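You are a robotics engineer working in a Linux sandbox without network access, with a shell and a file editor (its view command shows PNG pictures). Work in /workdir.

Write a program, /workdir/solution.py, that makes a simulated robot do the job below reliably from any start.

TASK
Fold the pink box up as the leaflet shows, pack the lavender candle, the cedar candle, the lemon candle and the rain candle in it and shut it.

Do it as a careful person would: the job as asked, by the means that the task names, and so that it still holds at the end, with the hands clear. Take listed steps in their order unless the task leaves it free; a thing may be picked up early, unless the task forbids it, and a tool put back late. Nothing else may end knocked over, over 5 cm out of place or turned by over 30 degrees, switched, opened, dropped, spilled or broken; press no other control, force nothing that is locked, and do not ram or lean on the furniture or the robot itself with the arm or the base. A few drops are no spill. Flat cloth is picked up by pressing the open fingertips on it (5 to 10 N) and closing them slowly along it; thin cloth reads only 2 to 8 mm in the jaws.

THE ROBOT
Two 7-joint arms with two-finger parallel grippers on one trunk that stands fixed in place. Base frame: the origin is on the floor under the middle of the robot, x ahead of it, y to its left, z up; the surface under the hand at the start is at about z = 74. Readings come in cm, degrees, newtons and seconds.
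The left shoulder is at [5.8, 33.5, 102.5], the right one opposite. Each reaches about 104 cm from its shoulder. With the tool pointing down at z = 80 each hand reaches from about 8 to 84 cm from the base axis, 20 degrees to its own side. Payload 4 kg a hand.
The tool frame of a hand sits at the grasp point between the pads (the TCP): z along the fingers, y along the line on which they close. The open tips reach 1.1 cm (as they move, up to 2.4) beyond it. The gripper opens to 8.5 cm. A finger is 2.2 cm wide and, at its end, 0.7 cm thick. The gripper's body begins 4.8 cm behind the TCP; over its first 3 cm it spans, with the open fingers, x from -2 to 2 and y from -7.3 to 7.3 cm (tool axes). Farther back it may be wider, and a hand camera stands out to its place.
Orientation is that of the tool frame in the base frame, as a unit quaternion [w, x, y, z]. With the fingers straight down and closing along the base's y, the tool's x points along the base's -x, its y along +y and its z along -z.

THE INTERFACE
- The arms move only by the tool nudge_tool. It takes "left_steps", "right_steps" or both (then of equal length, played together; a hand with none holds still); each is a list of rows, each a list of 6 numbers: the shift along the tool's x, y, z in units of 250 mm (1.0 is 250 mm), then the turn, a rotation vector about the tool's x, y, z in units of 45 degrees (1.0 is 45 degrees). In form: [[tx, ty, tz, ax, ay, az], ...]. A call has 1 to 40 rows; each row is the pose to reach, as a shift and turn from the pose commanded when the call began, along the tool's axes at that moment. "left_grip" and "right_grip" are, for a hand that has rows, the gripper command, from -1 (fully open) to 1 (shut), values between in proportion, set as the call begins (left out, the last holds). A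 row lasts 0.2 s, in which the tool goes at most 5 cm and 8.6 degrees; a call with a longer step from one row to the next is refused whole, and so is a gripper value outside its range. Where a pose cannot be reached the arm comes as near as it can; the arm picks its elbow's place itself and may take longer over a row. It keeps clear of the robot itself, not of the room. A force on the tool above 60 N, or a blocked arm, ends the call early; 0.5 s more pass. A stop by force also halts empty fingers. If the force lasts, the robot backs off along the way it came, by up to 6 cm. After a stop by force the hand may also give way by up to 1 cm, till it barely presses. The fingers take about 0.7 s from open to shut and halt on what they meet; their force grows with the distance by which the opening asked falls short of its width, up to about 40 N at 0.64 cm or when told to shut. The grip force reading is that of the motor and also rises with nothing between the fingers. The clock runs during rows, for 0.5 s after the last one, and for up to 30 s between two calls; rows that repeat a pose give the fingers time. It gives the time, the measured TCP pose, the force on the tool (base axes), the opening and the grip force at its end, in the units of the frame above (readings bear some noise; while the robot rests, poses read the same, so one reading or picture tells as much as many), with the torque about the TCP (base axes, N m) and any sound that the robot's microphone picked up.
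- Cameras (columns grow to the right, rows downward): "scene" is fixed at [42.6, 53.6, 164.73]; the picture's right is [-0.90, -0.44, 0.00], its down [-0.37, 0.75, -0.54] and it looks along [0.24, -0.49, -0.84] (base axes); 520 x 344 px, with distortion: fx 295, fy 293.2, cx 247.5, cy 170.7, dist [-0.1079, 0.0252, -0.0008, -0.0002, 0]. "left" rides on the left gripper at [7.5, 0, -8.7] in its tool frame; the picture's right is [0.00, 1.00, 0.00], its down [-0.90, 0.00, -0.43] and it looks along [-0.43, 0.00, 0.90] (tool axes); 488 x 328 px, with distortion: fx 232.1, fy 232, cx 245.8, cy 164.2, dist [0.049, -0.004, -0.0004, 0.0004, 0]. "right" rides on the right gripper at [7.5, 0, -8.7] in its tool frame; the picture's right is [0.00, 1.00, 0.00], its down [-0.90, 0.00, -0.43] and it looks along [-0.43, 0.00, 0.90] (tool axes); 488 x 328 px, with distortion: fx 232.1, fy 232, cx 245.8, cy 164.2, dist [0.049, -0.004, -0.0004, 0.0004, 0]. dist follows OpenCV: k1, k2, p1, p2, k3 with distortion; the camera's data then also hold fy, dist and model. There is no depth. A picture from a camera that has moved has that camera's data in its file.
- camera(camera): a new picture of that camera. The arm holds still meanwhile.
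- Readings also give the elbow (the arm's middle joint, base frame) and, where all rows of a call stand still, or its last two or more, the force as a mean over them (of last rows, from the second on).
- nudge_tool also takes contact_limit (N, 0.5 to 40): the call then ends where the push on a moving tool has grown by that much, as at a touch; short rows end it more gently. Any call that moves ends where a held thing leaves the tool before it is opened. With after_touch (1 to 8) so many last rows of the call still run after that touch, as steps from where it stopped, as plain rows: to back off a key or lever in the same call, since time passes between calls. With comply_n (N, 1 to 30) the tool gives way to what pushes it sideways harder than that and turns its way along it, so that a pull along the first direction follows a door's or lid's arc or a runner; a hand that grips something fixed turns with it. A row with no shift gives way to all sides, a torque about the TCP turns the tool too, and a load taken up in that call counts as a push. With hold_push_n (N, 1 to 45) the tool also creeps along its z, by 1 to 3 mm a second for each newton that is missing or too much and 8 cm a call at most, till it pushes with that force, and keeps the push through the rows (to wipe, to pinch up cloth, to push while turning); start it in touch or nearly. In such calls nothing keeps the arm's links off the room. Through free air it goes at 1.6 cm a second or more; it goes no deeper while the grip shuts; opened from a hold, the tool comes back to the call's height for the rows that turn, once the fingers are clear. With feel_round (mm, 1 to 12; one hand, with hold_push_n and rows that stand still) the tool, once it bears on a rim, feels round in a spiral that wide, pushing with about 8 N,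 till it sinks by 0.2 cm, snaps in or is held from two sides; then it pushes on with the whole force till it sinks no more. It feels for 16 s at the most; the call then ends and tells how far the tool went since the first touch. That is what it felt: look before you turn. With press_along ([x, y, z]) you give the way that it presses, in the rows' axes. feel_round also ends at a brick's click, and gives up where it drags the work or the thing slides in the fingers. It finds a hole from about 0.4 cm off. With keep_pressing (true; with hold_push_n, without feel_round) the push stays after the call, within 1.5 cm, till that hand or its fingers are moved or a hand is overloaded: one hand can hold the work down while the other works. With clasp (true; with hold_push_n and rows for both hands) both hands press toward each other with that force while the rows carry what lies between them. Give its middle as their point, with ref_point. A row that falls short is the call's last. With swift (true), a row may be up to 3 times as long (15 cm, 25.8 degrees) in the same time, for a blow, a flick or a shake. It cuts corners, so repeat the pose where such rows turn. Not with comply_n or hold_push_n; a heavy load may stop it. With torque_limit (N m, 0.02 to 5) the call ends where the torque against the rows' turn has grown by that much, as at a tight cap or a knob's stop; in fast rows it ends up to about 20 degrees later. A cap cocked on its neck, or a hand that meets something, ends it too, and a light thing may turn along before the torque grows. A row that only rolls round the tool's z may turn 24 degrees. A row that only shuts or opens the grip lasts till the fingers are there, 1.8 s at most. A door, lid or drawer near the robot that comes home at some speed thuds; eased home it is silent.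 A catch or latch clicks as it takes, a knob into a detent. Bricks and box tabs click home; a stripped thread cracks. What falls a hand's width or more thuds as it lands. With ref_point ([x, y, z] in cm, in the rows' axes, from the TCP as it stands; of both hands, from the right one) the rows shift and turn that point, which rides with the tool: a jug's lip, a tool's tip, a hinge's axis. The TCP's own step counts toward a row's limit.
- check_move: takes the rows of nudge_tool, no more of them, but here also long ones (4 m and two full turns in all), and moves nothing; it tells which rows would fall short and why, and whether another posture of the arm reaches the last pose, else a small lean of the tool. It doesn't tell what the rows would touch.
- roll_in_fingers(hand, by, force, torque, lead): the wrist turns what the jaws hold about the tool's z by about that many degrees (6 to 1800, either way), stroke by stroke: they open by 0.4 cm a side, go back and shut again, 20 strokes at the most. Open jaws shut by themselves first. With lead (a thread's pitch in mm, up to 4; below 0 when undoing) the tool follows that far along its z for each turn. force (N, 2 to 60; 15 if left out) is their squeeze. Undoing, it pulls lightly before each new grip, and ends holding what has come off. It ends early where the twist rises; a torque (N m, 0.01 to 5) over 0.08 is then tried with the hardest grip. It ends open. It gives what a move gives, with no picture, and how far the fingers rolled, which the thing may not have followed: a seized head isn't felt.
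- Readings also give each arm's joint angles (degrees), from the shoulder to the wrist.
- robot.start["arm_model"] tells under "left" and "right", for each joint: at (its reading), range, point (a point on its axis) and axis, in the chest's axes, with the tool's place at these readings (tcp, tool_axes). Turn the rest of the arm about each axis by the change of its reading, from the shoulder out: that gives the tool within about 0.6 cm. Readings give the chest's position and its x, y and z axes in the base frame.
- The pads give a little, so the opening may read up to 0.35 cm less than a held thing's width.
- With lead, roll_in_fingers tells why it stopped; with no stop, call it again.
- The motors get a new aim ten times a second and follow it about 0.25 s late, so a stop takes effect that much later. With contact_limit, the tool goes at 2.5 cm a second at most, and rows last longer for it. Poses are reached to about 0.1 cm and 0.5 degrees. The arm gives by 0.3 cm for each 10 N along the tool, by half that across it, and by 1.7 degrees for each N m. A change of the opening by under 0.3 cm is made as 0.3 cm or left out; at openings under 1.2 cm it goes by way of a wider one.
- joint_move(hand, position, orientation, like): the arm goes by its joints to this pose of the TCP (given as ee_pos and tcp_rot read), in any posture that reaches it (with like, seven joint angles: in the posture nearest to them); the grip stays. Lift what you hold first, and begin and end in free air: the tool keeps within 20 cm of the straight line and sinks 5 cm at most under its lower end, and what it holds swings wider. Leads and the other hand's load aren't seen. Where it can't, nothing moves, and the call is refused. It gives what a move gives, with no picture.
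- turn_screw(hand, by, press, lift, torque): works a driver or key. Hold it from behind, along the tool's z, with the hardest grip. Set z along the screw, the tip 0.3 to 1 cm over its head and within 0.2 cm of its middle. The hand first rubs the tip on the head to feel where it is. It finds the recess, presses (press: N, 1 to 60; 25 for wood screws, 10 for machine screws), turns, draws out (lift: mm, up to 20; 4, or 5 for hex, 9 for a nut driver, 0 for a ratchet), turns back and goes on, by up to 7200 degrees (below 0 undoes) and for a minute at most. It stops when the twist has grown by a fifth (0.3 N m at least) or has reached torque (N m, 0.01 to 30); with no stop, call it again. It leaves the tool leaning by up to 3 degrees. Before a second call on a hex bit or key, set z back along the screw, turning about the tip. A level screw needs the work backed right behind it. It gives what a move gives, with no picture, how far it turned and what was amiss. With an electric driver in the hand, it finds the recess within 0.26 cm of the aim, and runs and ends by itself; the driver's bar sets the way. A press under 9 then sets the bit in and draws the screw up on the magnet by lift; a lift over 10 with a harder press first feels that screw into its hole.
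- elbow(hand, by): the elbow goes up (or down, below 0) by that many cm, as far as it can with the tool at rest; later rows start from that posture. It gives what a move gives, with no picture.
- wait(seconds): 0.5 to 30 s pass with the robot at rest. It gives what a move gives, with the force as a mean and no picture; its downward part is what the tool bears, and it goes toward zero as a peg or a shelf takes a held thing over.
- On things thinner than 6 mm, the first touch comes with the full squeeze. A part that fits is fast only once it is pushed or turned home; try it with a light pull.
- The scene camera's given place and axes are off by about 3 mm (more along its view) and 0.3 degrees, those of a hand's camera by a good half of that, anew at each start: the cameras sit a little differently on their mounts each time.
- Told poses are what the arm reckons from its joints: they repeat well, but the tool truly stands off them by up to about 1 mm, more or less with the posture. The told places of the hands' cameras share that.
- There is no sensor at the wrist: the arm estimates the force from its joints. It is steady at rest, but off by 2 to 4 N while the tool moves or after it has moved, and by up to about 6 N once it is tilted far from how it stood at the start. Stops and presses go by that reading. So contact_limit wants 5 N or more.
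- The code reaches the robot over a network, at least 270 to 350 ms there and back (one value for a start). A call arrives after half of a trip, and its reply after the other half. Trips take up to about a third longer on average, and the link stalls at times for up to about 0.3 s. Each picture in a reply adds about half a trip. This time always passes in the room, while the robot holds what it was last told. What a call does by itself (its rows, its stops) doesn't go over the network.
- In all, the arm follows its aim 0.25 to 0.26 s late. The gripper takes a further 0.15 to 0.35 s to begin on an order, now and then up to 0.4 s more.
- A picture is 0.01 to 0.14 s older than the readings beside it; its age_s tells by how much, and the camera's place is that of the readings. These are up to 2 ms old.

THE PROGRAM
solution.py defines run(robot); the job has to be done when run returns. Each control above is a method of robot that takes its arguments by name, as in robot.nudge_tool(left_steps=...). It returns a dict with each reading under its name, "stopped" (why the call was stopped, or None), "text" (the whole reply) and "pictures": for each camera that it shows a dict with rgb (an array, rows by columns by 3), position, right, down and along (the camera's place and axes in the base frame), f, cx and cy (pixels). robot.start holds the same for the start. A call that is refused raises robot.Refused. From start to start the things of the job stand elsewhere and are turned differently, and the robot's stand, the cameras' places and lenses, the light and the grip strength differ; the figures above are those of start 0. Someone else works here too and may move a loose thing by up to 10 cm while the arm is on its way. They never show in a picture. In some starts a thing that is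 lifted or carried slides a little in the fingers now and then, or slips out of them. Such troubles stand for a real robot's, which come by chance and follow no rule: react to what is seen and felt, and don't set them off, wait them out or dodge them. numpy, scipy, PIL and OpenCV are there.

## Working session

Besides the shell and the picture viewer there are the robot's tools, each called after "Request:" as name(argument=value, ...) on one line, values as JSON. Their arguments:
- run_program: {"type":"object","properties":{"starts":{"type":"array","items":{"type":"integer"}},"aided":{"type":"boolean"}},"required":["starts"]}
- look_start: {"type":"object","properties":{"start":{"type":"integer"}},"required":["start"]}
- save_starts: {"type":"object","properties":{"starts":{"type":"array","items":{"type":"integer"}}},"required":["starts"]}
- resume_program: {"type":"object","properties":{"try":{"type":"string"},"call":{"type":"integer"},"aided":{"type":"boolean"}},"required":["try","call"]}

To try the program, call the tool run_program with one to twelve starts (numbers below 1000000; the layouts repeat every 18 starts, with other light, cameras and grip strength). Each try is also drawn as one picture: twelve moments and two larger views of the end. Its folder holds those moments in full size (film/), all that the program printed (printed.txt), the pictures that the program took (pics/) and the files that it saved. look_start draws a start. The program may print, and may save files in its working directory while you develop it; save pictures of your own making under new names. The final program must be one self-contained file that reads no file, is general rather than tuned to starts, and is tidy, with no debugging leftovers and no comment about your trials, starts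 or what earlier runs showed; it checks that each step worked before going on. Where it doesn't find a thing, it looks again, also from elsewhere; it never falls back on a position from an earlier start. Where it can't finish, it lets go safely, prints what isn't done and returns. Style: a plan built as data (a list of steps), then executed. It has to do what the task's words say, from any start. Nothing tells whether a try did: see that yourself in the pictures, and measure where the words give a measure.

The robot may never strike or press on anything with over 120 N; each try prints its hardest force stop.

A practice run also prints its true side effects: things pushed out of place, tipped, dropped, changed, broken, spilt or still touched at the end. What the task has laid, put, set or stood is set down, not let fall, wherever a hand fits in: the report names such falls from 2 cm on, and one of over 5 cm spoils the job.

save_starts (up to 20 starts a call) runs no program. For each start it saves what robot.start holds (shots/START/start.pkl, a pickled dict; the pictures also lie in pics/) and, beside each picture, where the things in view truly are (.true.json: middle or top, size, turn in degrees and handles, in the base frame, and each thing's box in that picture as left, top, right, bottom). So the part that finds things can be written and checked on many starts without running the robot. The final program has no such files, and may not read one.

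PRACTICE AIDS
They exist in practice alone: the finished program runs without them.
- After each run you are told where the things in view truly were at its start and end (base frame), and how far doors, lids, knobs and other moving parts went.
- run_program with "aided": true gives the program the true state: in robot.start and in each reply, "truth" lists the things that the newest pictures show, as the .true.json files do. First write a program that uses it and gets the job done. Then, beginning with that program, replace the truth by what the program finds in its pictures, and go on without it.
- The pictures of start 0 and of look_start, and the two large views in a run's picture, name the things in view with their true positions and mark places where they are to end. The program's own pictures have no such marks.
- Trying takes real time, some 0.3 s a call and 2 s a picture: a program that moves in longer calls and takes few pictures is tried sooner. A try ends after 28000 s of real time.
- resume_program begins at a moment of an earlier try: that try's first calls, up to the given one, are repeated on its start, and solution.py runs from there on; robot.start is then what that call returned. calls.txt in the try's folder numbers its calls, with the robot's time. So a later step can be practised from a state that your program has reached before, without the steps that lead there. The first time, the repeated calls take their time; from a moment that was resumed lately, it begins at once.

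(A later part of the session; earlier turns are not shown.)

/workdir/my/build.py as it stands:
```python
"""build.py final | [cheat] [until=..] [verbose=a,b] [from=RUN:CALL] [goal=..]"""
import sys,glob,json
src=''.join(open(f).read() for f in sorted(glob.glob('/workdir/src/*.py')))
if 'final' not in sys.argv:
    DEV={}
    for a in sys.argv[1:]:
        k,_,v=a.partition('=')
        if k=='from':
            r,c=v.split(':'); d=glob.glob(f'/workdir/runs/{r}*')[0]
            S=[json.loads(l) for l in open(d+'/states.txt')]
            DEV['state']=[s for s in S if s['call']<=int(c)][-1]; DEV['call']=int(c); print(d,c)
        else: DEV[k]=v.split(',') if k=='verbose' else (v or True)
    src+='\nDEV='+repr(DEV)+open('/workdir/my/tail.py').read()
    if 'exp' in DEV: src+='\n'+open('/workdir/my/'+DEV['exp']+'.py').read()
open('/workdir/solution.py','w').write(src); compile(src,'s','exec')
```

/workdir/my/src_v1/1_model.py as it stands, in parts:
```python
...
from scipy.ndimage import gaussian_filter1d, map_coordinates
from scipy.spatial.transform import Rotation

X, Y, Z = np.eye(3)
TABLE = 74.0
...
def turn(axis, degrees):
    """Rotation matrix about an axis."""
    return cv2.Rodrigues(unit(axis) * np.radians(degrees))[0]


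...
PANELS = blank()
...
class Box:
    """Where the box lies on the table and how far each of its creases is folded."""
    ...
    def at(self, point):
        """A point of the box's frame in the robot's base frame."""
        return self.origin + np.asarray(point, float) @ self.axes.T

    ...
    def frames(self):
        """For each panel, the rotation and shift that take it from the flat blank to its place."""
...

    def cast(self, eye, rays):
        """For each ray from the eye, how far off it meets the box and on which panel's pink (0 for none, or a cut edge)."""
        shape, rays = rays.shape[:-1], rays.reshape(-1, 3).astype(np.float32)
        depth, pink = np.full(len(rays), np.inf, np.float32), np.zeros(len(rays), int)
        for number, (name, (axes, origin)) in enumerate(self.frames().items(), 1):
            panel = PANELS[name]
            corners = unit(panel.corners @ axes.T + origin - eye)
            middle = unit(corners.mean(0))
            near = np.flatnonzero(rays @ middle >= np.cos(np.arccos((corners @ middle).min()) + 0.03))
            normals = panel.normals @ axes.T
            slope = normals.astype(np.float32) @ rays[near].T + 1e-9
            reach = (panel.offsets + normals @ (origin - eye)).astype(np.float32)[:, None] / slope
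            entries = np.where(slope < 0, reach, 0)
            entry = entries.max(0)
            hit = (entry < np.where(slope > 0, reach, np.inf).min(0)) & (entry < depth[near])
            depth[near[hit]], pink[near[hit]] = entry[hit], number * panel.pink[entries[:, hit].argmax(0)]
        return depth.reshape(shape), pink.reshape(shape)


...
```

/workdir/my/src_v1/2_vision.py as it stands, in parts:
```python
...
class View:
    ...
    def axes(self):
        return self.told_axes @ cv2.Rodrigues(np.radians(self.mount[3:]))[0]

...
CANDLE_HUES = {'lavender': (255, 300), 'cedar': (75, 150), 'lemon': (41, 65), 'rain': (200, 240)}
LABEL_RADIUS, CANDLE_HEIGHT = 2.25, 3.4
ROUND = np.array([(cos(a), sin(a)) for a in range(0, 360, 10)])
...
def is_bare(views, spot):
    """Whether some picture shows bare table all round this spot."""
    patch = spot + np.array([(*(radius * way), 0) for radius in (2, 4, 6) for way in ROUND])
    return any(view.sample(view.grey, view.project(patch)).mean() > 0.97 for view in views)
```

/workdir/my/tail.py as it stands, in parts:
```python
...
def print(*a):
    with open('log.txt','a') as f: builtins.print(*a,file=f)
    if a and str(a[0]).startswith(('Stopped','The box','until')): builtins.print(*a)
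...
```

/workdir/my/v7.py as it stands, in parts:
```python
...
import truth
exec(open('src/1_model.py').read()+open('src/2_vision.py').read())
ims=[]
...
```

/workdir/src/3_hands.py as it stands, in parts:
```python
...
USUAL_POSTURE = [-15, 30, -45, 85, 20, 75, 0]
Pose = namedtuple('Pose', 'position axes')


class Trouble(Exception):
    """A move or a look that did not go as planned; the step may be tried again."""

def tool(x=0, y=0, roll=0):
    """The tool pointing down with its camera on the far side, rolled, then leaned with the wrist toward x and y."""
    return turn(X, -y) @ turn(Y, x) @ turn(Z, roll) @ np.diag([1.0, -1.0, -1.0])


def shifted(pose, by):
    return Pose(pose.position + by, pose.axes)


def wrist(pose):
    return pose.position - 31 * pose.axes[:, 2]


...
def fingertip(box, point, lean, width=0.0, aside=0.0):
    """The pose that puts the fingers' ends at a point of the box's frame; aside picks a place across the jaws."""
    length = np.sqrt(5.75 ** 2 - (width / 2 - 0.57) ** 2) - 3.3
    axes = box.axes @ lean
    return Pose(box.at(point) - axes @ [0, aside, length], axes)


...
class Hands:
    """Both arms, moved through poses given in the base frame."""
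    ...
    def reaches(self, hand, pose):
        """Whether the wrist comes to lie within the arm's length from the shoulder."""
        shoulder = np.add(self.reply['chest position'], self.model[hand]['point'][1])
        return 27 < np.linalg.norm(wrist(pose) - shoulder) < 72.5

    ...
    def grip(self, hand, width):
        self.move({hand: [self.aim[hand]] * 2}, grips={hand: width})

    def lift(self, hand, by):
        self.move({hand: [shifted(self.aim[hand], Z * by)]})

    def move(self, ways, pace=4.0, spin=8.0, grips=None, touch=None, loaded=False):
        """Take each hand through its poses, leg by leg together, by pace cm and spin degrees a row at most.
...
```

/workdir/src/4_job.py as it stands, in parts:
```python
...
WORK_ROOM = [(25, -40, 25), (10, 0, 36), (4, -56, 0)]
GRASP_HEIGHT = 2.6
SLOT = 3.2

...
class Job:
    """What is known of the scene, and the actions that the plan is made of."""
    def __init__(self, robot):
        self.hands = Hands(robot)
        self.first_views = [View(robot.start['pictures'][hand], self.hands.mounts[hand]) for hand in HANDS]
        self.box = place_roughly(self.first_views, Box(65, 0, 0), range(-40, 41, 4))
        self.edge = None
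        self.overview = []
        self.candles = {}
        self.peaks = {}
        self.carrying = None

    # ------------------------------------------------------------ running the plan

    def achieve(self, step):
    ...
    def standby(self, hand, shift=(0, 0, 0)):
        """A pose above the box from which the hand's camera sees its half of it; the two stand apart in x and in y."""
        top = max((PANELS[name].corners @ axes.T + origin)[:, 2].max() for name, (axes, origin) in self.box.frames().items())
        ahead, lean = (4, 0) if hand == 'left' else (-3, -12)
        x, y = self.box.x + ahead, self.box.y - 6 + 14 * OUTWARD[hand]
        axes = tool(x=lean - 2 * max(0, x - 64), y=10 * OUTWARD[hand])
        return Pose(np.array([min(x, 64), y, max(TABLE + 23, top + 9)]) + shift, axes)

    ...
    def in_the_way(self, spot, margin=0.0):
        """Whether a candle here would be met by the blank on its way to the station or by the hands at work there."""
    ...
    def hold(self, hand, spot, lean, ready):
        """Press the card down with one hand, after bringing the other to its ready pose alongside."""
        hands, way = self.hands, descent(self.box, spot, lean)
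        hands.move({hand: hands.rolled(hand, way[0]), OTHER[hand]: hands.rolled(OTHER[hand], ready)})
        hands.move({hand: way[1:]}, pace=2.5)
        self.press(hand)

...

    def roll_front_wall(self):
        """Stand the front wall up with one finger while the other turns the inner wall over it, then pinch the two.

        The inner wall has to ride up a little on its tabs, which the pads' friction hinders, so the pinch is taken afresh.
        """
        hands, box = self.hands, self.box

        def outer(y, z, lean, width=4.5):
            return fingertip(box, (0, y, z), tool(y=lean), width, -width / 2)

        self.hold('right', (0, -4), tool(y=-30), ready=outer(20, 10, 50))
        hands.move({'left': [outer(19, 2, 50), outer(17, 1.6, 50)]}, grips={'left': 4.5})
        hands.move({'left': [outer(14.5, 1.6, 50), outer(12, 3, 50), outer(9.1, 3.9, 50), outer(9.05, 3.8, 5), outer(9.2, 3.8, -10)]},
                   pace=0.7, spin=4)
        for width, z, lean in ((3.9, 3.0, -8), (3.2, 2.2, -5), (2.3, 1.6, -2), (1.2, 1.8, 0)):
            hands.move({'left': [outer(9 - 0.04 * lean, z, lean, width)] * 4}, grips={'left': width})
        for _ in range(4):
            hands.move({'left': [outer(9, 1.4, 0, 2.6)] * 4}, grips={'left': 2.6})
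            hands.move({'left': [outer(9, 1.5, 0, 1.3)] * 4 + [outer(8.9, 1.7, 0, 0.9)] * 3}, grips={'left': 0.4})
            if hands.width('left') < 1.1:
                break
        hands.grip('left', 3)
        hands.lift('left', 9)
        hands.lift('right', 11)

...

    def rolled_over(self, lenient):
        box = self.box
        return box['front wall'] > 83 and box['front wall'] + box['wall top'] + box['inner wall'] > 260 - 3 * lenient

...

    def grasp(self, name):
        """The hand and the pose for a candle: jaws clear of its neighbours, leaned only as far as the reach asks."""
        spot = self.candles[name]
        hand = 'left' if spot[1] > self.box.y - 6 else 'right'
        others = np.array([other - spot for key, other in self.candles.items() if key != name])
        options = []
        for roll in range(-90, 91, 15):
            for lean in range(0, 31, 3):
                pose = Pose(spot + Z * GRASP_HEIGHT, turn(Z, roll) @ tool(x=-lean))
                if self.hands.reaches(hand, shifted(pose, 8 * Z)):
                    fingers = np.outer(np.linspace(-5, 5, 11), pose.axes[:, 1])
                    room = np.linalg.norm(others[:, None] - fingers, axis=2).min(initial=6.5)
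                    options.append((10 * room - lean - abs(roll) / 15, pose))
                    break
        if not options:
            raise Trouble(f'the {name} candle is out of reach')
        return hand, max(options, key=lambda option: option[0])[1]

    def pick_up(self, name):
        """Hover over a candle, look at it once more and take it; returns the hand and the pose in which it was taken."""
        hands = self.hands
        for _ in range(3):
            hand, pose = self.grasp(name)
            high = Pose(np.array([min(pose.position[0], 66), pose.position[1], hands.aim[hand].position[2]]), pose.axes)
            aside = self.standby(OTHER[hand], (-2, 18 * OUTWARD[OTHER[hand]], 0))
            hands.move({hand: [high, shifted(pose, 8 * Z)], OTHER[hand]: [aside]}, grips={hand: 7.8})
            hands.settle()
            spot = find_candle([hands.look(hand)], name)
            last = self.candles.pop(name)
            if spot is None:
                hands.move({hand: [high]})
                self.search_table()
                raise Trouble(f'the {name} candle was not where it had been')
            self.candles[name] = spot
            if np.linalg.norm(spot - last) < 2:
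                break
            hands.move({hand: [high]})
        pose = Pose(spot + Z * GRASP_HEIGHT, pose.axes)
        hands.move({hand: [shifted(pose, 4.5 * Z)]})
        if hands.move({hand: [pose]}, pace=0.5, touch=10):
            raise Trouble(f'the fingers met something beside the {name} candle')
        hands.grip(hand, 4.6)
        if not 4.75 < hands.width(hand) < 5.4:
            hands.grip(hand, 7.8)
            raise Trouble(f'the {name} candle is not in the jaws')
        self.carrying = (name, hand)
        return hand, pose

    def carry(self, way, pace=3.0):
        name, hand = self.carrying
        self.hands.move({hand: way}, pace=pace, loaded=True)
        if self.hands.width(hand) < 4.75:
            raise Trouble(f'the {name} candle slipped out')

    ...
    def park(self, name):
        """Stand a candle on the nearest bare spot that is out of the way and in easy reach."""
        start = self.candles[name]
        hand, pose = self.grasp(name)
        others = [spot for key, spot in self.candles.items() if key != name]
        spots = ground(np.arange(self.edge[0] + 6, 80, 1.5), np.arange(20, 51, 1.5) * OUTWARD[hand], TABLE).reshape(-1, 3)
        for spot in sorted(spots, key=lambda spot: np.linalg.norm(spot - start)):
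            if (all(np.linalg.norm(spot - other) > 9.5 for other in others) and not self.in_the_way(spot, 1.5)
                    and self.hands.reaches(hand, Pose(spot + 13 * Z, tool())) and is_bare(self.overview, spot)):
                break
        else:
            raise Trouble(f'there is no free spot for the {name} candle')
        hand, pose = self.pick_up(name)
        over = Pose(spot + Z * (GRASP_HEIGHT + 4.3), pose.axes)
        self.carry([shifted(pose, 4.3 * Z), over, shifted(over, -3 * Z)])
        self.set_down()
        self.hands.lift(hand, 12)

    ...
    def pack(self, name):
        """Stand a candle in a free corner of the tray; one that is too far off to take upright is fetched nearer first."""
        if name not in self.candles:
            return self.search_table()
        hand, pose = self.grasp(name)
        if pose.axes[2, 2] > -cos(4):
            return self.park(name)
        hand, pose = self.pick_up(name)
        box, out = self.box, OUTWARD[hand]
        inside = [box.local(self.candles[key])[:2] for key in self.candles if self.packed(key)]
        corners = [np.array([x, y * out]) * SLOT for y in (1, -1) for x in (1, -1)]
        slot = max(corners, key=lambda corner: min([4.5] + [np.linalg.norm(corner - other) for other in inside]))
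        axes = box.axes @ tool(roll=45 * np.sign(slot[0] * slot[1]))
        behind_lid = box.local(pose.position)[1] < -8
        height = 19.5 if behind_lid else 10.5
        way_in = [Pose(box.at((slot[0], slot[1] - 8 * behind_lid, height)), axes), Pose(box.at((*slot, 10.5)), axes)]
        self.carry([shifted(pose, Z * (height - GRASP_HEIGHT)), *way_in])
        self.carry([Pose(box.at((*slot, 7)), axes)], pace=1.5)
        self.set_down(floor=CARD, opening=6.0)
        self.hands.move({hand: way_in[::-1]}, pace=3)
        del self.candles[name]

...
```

```bash
cd /workdir && cp -r src my/src_v2 && python3 - <<'E'
import re
def sub(f,a,b,n=1):
    s=open(f).read(); assert s.count(a)>=1,(f,a); assert n!=1 or s.count(a)==1,(f,a,s.count(a)); open(f,'w').write(s.replace(a,b))
M,V,H,J='src/1_model.py','src/2_vision.py','src/3_hands.py','src/4_job.py'
sub(M,"from scipy.spatial.transform import Rotation\n","from scipy.spatial import cKDTree\nfrom scipy.spatial.transform import Rotation\n")
sub(M,'''    def cast(self, eye, rays):''','''    def edges(self):
        """Points along the edges of all panels."""
        return np.vstack([PANELS[name].points @ axes.T + origin for name, (axes, origin) in self.frames().items()])

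    def height(self):
        return self.edges()[:, 2].max() - TABLE

    def cast(self, eye, rays):''')
sub(H,"Pose = namedtuple('Pose', 'position axes')\n","""Pose = namedtuple('Pose', 'position axes')
# Balls that fill the open hand from its fingertips to its camera: their middles in the tool's axes, and their radii.
HAND_BALLS = np.array([(x, side * y, z, radius) for side in (-1, 1) for x, y, z, radius in (
    (0, 4.4, 0.3, 1.0), (0, 4.4, -1.5, 1.2), (0, 5.2, -3.5, 1.6), (0, 5.3, -6.3, 2.2), (0, 0.5, -10, 4.2), (7, 2.5, -10, 3))])
""")
sub(H,'''def wrist(pose):''','''def drawn_back(pose, rise):
    """The pose taken back along its fingers until it is this much higher."""
    return shifted(pose, pose.axes[:, 2] * rise / pose.axes[2, 2])


def clearance(obstacles, poses):
    """The least room that the open hand leaves, in any of these poses, to the points in a tree."""
    middles = np.array([pose.position + HAND_BALLS[:, :3] @ pose.axes.T for pose in poses])
    return np.min(obstacles.query(middles, distance_upper_bound=8)[0] - HAND_BALLS[:, 3])


def wrist(pose):''')
sub(J,'''        top = max((PANELS[name].corners @ axes.T + origin)[:, 2].max() for name, (axes, origin) in self.box.frames().items())
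''','')
sub(J,"max(TABLE + 23, top + 9)]) + shift","TABLE + max(23, self.box.height() + 9)]) + shift")
s=open(J).read()
a=s.index("    def grasp(self, name):"); b=s.index("    def pick_up(self, name):")
s=s[:a]+'''    def obstacles(self, but):
        """Points on the box's edges and on the rims of all candles but one."""
        rim = np.column_stack([CANDLE_RADIUS * ROUND, np.full(len(ROUND), CANDLE_HEIGHT)])
        return cKDTree(np.vstack([self.box.edges()] + [spot + rim for name, spot in self.candles.items() if name != but]))

    def grasp(self, name):
        """The hand and the pose for a candle: clear of the box and the other candles, and as upright as can be."""
        spot, obstacles = self.candles[name], self.obstacles(but=name)
        hand = 'left' if spot[1] > self.box.y - 6 else 'right'
        options = []
        for roll in range(-90, 91, 15):
            for lean in range(-30, 31, 3):
                pose = Pose(spot + Z * GRASP_HEIGHT, turn(Z, roll) @ tool(x=lean))
                if self.hands.reaches(hand, shifted(pose, 8 * Z)):
                    room = clearance(obstacles, [drawn_back(pose, rise) for rise in np.arange(0, 20, 1.5)])
                    options.append((15 * min(room, 2) - abs(lean) - abs(roll) / 15, pose))
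        if not options:
            raise Trouble(f'the {name} candle is out of reach')
        return hand, max(options, key=lambda option: option[0])[1]

'''+s[b:]
open(J,'w').write(s)
sub(V,"LABEL_RADIUS, CANDLE_HEIGHT = 2.25, 3.4","LABEL_RADIUS, CANDLE_RADIUS, CANDLE_HEIGHT = 2.25, 2.55, 3.4")
sub(J,'''            high = Pose(np.array([min(pose.position[0], 66), pose.position[1], hands.aim[hand].position[2]]), pose.axes)
''','''            high = drawn_back(pose, self.standby(hand).position[2] - pose.position[2])
            high = shifted(high, X * min(0, 66 - high.position[0]))
''')
sub(J,"[high, shifted(pose, 8 * Z)]","[high, drawn_back(pose, 8)]")
sub(J,"hands.move({hand: [shifted(pose, 4.5 * Z)]})","hands.move({hand: [drawn_back(pose, 4.5)]})")
sub(J,'''        hand, pose = self.grasp(name)
        others = [spot for key, spot in self.candles.items() if key != name]
''','''        hand, pose = self.grasp(name)
        others, obstacles = [spot for key, spot in self.candles.items() if key != name], self.obstacles(but=name)
''')
sub(J,'''            if (all(np.linalg.norm(spot - other) > 9.5 for other in others) and not self.in_the_way(spot, 1.5)
                    and self.hands.reaches(hand, Pose(spot + 13 * Z, tool())) and is_bare(self.overview, spot)):
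''','''            way = (shifted(drawn_back(pose, CARRY_HEIGHT), (spot - start) * share) for share in np.linspace(0.2, 1, 9))
            if (all(np.linalg.norm(spot - other) > 9.5 for other in others) and not self.in_the_way(spot, 1.5)
                    and self.hands.reaches(hand, Pose(spot + 13 * Z, tool())) and is_bare(self.overview, spot)
                    and clearance(obstacles, way) > 0):
''')
sub(J,'''        over = Pose(spot + Z * (GRASP_HEIGHT + 4.3), pose.axes)
        self.carry([shifted(pose, 4.3 * Z), over, shifted(over, -3 * Z)])
''','''        over = Pose(spot + Z * (GRASP_HEIGHT + CARRY_HEIGHT), pose.axes)
        self.carry([drawn_back(pose, CARRY_HEIGHT), over, shifted(over, -3 * Z)])
''')
sub(J,"GRASP_HEIGHT = 2.6\n","GRASP_HEIGHT, CARRY_HEIGHT = 2.6, 4.3\n")
sub(J,"height = 19.5 if behind_lid else 10.5","height = max(19.5, box.height() + GRASP_HEIGHT + 2) if behind_lid else 10.5")
# front wall
s=open(J).read()
a=s.index("    def roll_front_wall(self):"); b=s.index("    def rolled_over(self")
s=s[:a]+'''    def outer_pad(self, y, z, lean=0, width=4.5):
        """The left hand's pose with the pad of the finger outside the front wall at this place on the box's middle plane."""
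        return fingertip(self.box, (0, y, z), tool(y=lean), width, -width / 2)

    def roll_front_wall(self):
        """Stand the front wall up with one finger while the other turns the inner wall over it, then pinch the two.

        The inner wall has to ride up a little on its tabs, which the pads' friction hinders, so the pinch is taken afresh.
        """
        hands, outer = self.hands, self.outer_pad
        self.hold('right', (0, -4), tool(y=-30), ready=outer(20, 10, 50))
        hands.move({'left': [outer(19, 2, 50), outer(17, 1.6, 50)]}, grips={'left': 4.5})
        hands.move({'left': [outer(14.5, 1.6, 50), outer(12, 3, 50), outer(9.1, 3.9, 50), outer(9.05, 3.8, 5), outer(9.2, 3.8, -10)]},
                   pace=0.7, spin=4)
        for width, z, lean in ((3.9, 3.0, -8), (3.2, 2.2, -5), (2.3, 1.6, -2), (1.2, 1.8, 0)):
            hands.move({'left': [outer(9 - 0.04 * lean, z, lean, width)] * 4}, grips={'left': width})
        for _ in range(4):
            hands.move({'left': [outer(9, 1.4, 0, 2.6)] * 4}, grips={'left': 2.6})
            hands.move({'left': [outer(9, 1.5, 0, 1.3)] * 4 + [outer(8.9, 1.7, 0, 0.9)] * 3}, grips={'left': 0.4})
            if hands.width('left') < 1.1:
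                break
        hands.grip('left', 3)
        hands.lift('left', 9)
        hands.lift('right', 11)

    def lock_front_wall(self):
        """Press the doubled wall's tabs home. Where they stand beside their slots, pinch them over these and push them in."""
        hands, outer = self.hands, self.outer_pad
        self.press_front_wall()
        if not self.tabs_home(0):
            hands.move({'left': [outer(9.6, 10, 0, 3)]}, grips={'left': 3})
            hands.move({'left': [outer(9.6, 2.4, 0, 3)]}, pace=1)
            hands.move({'left': [outer(9, 2.4, 0, 1.3)] * 4 + [outer(8.8, 2.4, 0, 0.9)] * 3}, grips={'left': 0.4})
            hands.move({'left': [outer(8.8, 0.9, 0, 0.9)]}, pace=0.15)
            hands.grip('left', 3)
            hands.lift('left', 8)
            hands.grip('left', 0)
            self.press_front_wall()

    def press_front_wall(self):
        above = fingertip(self.box, (0, 8.2, 6.3), tool())
        self.hands.move({'left': [shifted(above, 4 * Z), above]})
        self.hands.move({'left': [shifted(above, -2.1 * Z)]}, pace=0.2)
        self.hands.lift('left', 6)
        self.wall_pressed = True

    def tabs_home(self, lenient):
        return self.wall_pressed and self.hands.sounds.count('click') >= 2 - lenient

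'''+s[b:]
s=s.replace("        self.carrying = None\n\n    # ---","        self.carrying = None\n        self.wall_pressed = False\n\n    # ---",1)
open(J,'w').write(s)
E
python3 my/build.py from=051_start30:176 until=tabs verbose=tabs && cat > my/g1.py <<'E'
import json,sys,time,numpy as np,glob,pickle
src=''.join(open(f).read() for f in sorted(glob.glob('/workdir/src/*.py'))); exec(src)
S=[json.loads(l) for l in open('runs/051_start19/states.txt')]; st=[s for s in S if s['call']<=296][-1]
job=Job.__new__(Job); job.box=Box(*st['box']); job.candles={k:np.array(v) for k,v in st['candles'].items()}
job.hands=Hands.__new__(Hands); job.hands.model=st['model']; job.hands.reply={'chest position':[0,0,102.48]}
for loc in [(8.9,-39.6),(4.7,-35.4),(4,-33),(0,-31),(4,-29),(4,-26),(11,-30),(11,-20),(12,-10),(11,0),(0,12),(5,15),(28,-23),(20,40),(25,30)]:
    job.candles['rain']=job.box.at((*loc,0)); t=time.time()
    h,p=job.grasp('rain'); t=time.time()-t
    z=p.axes[:,2]; print(loc,h,'wrist dir',(-z).round(2),'cam',p.axes[:,0].round(2),'room %.1f'%clearance(job.obstacles('rain'),[drawn_back(p,r) for r in np.arange(0,20,1.)]),'%.2fs'%t)
E
python3 my/g1.py
```

```text
/workdir/runs/051_start30 176
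(8.9, -39.6) right wrist dir [-0. -0.  1.] cam [1. 0. 0.] room 4.5 0.11s
(4.7, -35.4) right wrist dir [-0. -0.  1.] cam [ 0.5  -0.87  0.  ] room 2.7 0.06s
(4, -33) right wrist dir [ 0.04 -0.15  0.99] cam [ 0.26 -0.95 -0.16] room 2.1 0.06s
(0, -31) right wrist dir [ 0.   -0.31  0.95] cam [ 0.   -0.95 -0.31] room 2.0 0.06s
(4, -29) right wrist dir [ 0.   -0.5   0.87] cam [ 0.   -0.87 -0.5 ] room 2.2 0.06s
(4, -26) right wrist dir [-0.03  0.1   0.99] cam [ 0.26 -0.96  0.1 ] room -1.0 0.06s
(11, -30) right wrist dir [ 0.14 -0.08  0.99] cam [ 0.86 -0.49 -0.16] room 2.1 0.05s
(11, -20) right wrist dir [ 0.16 -0.    0.99] cam [ 0.99  0.   -0.16] room 0.9 0.05s
(12, -10) right wrist dir [-0. -0.  1.] cam [1. 0. 0.] room 2.2 0.05s
(11, 0) left wrist dir [-0.05 -0.    1.  ] cam [1.   0.   0.05] room 1.1 0.04s
(0, 12) left wrist dir [-0. -0.  1.] cam [ 0. -1.  0.] room 1.7 0.07s
(5, 15) left wrist dir [-0. -0.  1.] cam [ 0.5  -0.87  0.  ] room 2.2 0.06s
(28, -23) right wrist dir [-0.36 -0.    0.93] cam [0.93 0.   0.36] room inf 0.02s
(20, 40) left wrist dir [-0.1  -0.    0.99] cam [0.99 0.   0.1 ] room inf 0.03s
(25, 30) left wrist dir [-0.26 -0.    0.97] cam [0.97 0.   0.26] room inf 0.02s
```

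Request:
resume_program(try="051_start30", call=176, aided=true)

```text
start 30: the program ran to its end; ended at 423 s after 18 calls; force stops 0; side effects: none; picture: runs/054_start30/film.png
truly, at the start (base frame, cm): pink box middle [62.1, 6.8, 74.1], turned -174.0 degrees; lavender candle middle [56.4, 50.4, 75.7], turned 175.0 degrees; pink box inside top [62.1, 6.6, 74.3], turned -174.0 degrees; cedar candle middle [50.9, 40.4, 75.7], turned -89.0 degrees; lemon candle middle [53.9, -26.7, 75.7], turned 18.0 degrees; rain candle middle [87.0, -22.9, 75.7], turned 93.0 degrees; pink box right lid wing middle [54.9, -16.4, 74.1], turned to 0.0 degrees (shut 90.0, open 0.0); pink box right back ear middle [52.7, -5.5, 74.1], turned to 0.0 degrees (shut 90.0, open 0.0); pink box lid middle [64.5, -15.0, 74.1], turned to 0.0 degrees (shut 90.0, open 0.0); pink box back wall middle [63.3, -4.4, 74.1], turned to -0.0 degrees (shut 90.0, open 0.0); pink box right front ear middle [50.2, 16.8, 74.1], turned to -0.0 degrees (shut 90.0, open 0.0); pink box lid flap middle [65.6, -25.2, 74.1], turned to 0.0 degrees (shut 90.0, open 0.0); pink box inner wall middle [60.2, 23.7, 74.1], turned to -0.0 degrees (shut 90.0, open 0.0); pink box wall top middle [60.6, 20.8, 74.1], turned to -0.0 degrees (shut 90.0, open 0.0); pink box right side middle [51.4, 5.6, 74.1], turned to 0.0 degrees (shut 90.0, open 0.0); pink box front wall middle [60.9, 18.0, 74.1], turned to -0.0 degrees (shut 90.0, open 0.0)
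truly, at the end (base frame, cm): pink box middle [52.7, 0.7, 74.2], turned 179.0 degrees; lavender candle middle [56.4, 50.4, 75.7], turned 175.0 degrees; pink box inside top [52.7, 0.5, 74.3], turned 179.0 degrees; cedar candle middle [50.9, 40.4, 75.7], turned -89.0 degrees; lemon candle middle [59.1, -42.5, 75.7], turned 17.0 degrees; pink box wall top middle [52.8, 9.0, 79.3], turned to 84.6 degrees (shut 90.0, open 0.0); pink box left front ear middle [58.1, 8.9, 76.8], turned to 89.6 degrees (shut 90.0, open 0.0); pink box inner wall middle [52.8, 8.6, 76.8], turned to 94.5 degrees (shut 90.0, open 0.0); pink box front wall middle [52.8, 9.3, 76.7], turned to 89.5 degrees (shut 90.0, open 0.0); pink box right front ear middle [47.5, 9.1, 76.8], turned to 89.6 degrees (shut 90.0, open 0.0); pink box left side middle [60.9, 0.6, 76.7], turned to 89.0 degrees (shut 90.0, open 0.0); pink box lid middle [52.5, -21.3, 74.1], turned to 0.0 degrees (shut 90.0, open 0.0); pink box right back ear middle [47.3, -7.6, 76.8], turned to 89.9 degrees (shut 90.0, open 0.0); pink box right lid wing middle [42.8, -21.5, 74.2], turned to 0.0 degrees (shut 90.0, open 0.0); pink box back wall middle [52.6, -10.6, 74.2], turned to -0.0 degrees (shut 90.0, open 0.0); pink box right side middle [44.5, 0.7, 76.7], turned to 89.0 degrees (shut 90.0, open 0.0)
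truly, parts that move: pink box right lid wing turns from 90 (shut) to 0 (open) degrees: 0 at the start, 0 to 0 on the way, 0 at the end; pink box right back ear turns from 90 (shut) to 0 (open) degrees: 0 at the start, 0 to 90 on the way, 89.9 at the end; pink box lid turns from 90 (shut) to 0 (open) degrees: 0 at the start, 0 to 0 on the way, 0 at the end; pink box back wall turns from 90 (shut) to 0 (open) degrees: -0 at the start, -0.1 to -0 on the way, -0 at the end; pink box right front ear turns from 90 (shut) to 0 (open) degrees: -0 at the start, -0 to 90.5 on the way, 89.6 at the end; pink box lid flap turns from 90 (shut) to 0 (open) degrees: 0 at the start, 0 to 0 on the way, 0 at the end; pink box inner wall turns from 90 (shut) to 0 (open) degrees: -0 at the start, -0 to 109.2 on the way, 94.5 at the end; pink box wall top turns from 90 (shut) to 0 (open) degrees: -0 at the start, -0 to 84.6 on the way, 84.6 at the end
until reached 194
```

```bash
cd /workdir && python3 my/build.py from=051_start19:296
```

```text
/workdir/runs/051_start19 296
```

Request:
resume_program(try="051_start19", call=296, aided=true)

```text
start 19: the program ran to its end; ended at 787 s after 40 calls; force stops 0; side effects: none; picture: runs/055_start19/film.png
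truly, at the start (base frame, cm): pink box middle [64.4, -0.4, 74.1], turned 170.0 degrees; lavender candle middle [66.2, 28.5, 75.7], turned 82.0 degrees; pink box inside top [64.3, -0.5, 74.3], turned 170.0 degrees; cedar candle middle [63.3, 38.9, 75.7], turned 65.0 degrees; lemon candle middle [83.5, -35.9, 75.7], turned 74.0 degrees; rain candle middle [67.9, -40.1, 75.7], turned 178.0 degrees; pink box right lid wing middle [50.9, -20.6, 74.1], turned to 0.0 degrees (shut 90.0, open 0.0); pink box right back ear middle [51.9, -9.5, 74.1], turned to 0.0 degrees (shut 90.0, open 0.0); pink box right front ear middle [55.8, 12.6, 74.1], turned to -0.0 degrees (shut 90.0, open 0.0); pink box lid middle [60.5, -21.9, 74.1], turned to 0.0 degrees (shut 90.0, open 0.0); pink box inner wall middle [67.3, 16.3, 74.1], turned to -0.0 degrees (shut 90.0, open 0.0); pink box wall top middle [66.8, 13.5, 74.1], turned to -0.0 degrees (shut 90.0, open 0.0); pink box back wall middle [62.4, -11.4, 74.1], turned to -0.0 degrees (shut 90.0, open 0.0); pink box right side middle [53.8, 1.5, 74.1], turned to -0.0 degrees (shut 90.0, open 0.0); pink box front wall middle [66.3, 10.7, 74.1], turned to -0.0 degrees (shut 90.0, open 0.0); pink box lid flap middle [58.7, -32.0, 74.1], turned to 0.0 degrees (shut 90.0, open 0.0)
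truly, at the end (base frame, cm): pink box middle [59.0, -0.6, 74.1], turned -179.0 degrees; pink box wall top middle [58.9, 7.8, 79.3], turned to 87.1 degrees (shut 90.0, open 0.0); pink box lid middle [59.0, -1.3, 79.3], turned to 92.2 degrees (shut 90.0, open 0.0); pink box lid flap middle [58.9, 7.0, 77.2], turned to 87.5 degrees (shut 90.0, open 0.0); pink box inner wall middle [58.9, 7.4, 76.8], turned to 92.1 degrees (shut 90.0, open 0.0); pink box front wall middle [58.9, 8.1, 76.7], turned to 89.4 degrees (shut 90.0, open 0.0); pink box left lid wing middle [66.7, -0.8, 77.3], turned to 90.2 degrees (shut 90.0, open 0.0); pink box left side middle [67.2, -0.5, 76.7], turned to 89.2 degrees (shut 90.0, open 0.0); pink box back wall middle [59.1, -9.3, 76.7], turned to 87.8 degrees (shut 90.0, open 0.0); pink box right lid wing middle [51.3, -1.0, 77.3], turned to 90.1 degrees (shut 90.0, open 0.0); pink box right side middle [50.8, -0.7, 76.7], turned to 89.3 degrees (shut 90.0, open 0.0); leaflet middle [95.9, -3.1, 87.3], turned -80.0 degrees
truly, parts that move: pink box right lid wing turns from 90 (shut) to 0 (open) degrees: 0 at the start, 0 to 172 on the way, 90.1 at the end; pink box right back ear turns from 90 (shut) to 0 (open) degrees: 0 at the start, -72 to 172 on the way, 89.4 at the end; pink box right front ear turns from 90 (shut) to 0 (open) degrees: -0 at the start, -72 to 166.9 on the way, 89.6 at the end; pink box lid turns from 90 (shut) to 0 (open) degrees: 0 at the start, -0.1 to 92.2 on the way, 92.2 at the end; pink box inner wall turns from 90 (shut) to 0 (open) degrees: -0 at the start, -0 to 109.1 on the way, 92.1 at the end; pink box wall top turns from 90 (shut) to 0 (open) degrees: -0 at the start, -0 to 107.3 on the way, 87.1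 at the end; pink box back wall turns from 90 (shut) to 0 (open) degrees: -0 at the start, -0.1 to 90.5 on the way, 87.8 at the end; pink box right side turns from 90 (shut) to 0 (open) degrees: -0 at the start, -0 to 159.4 on the way, 89.3 at the end
The box is folded, packed and shut. 336 786.0
```

```bash
cd /workdir && python3 my/build.py
```

```text
(no output)
```

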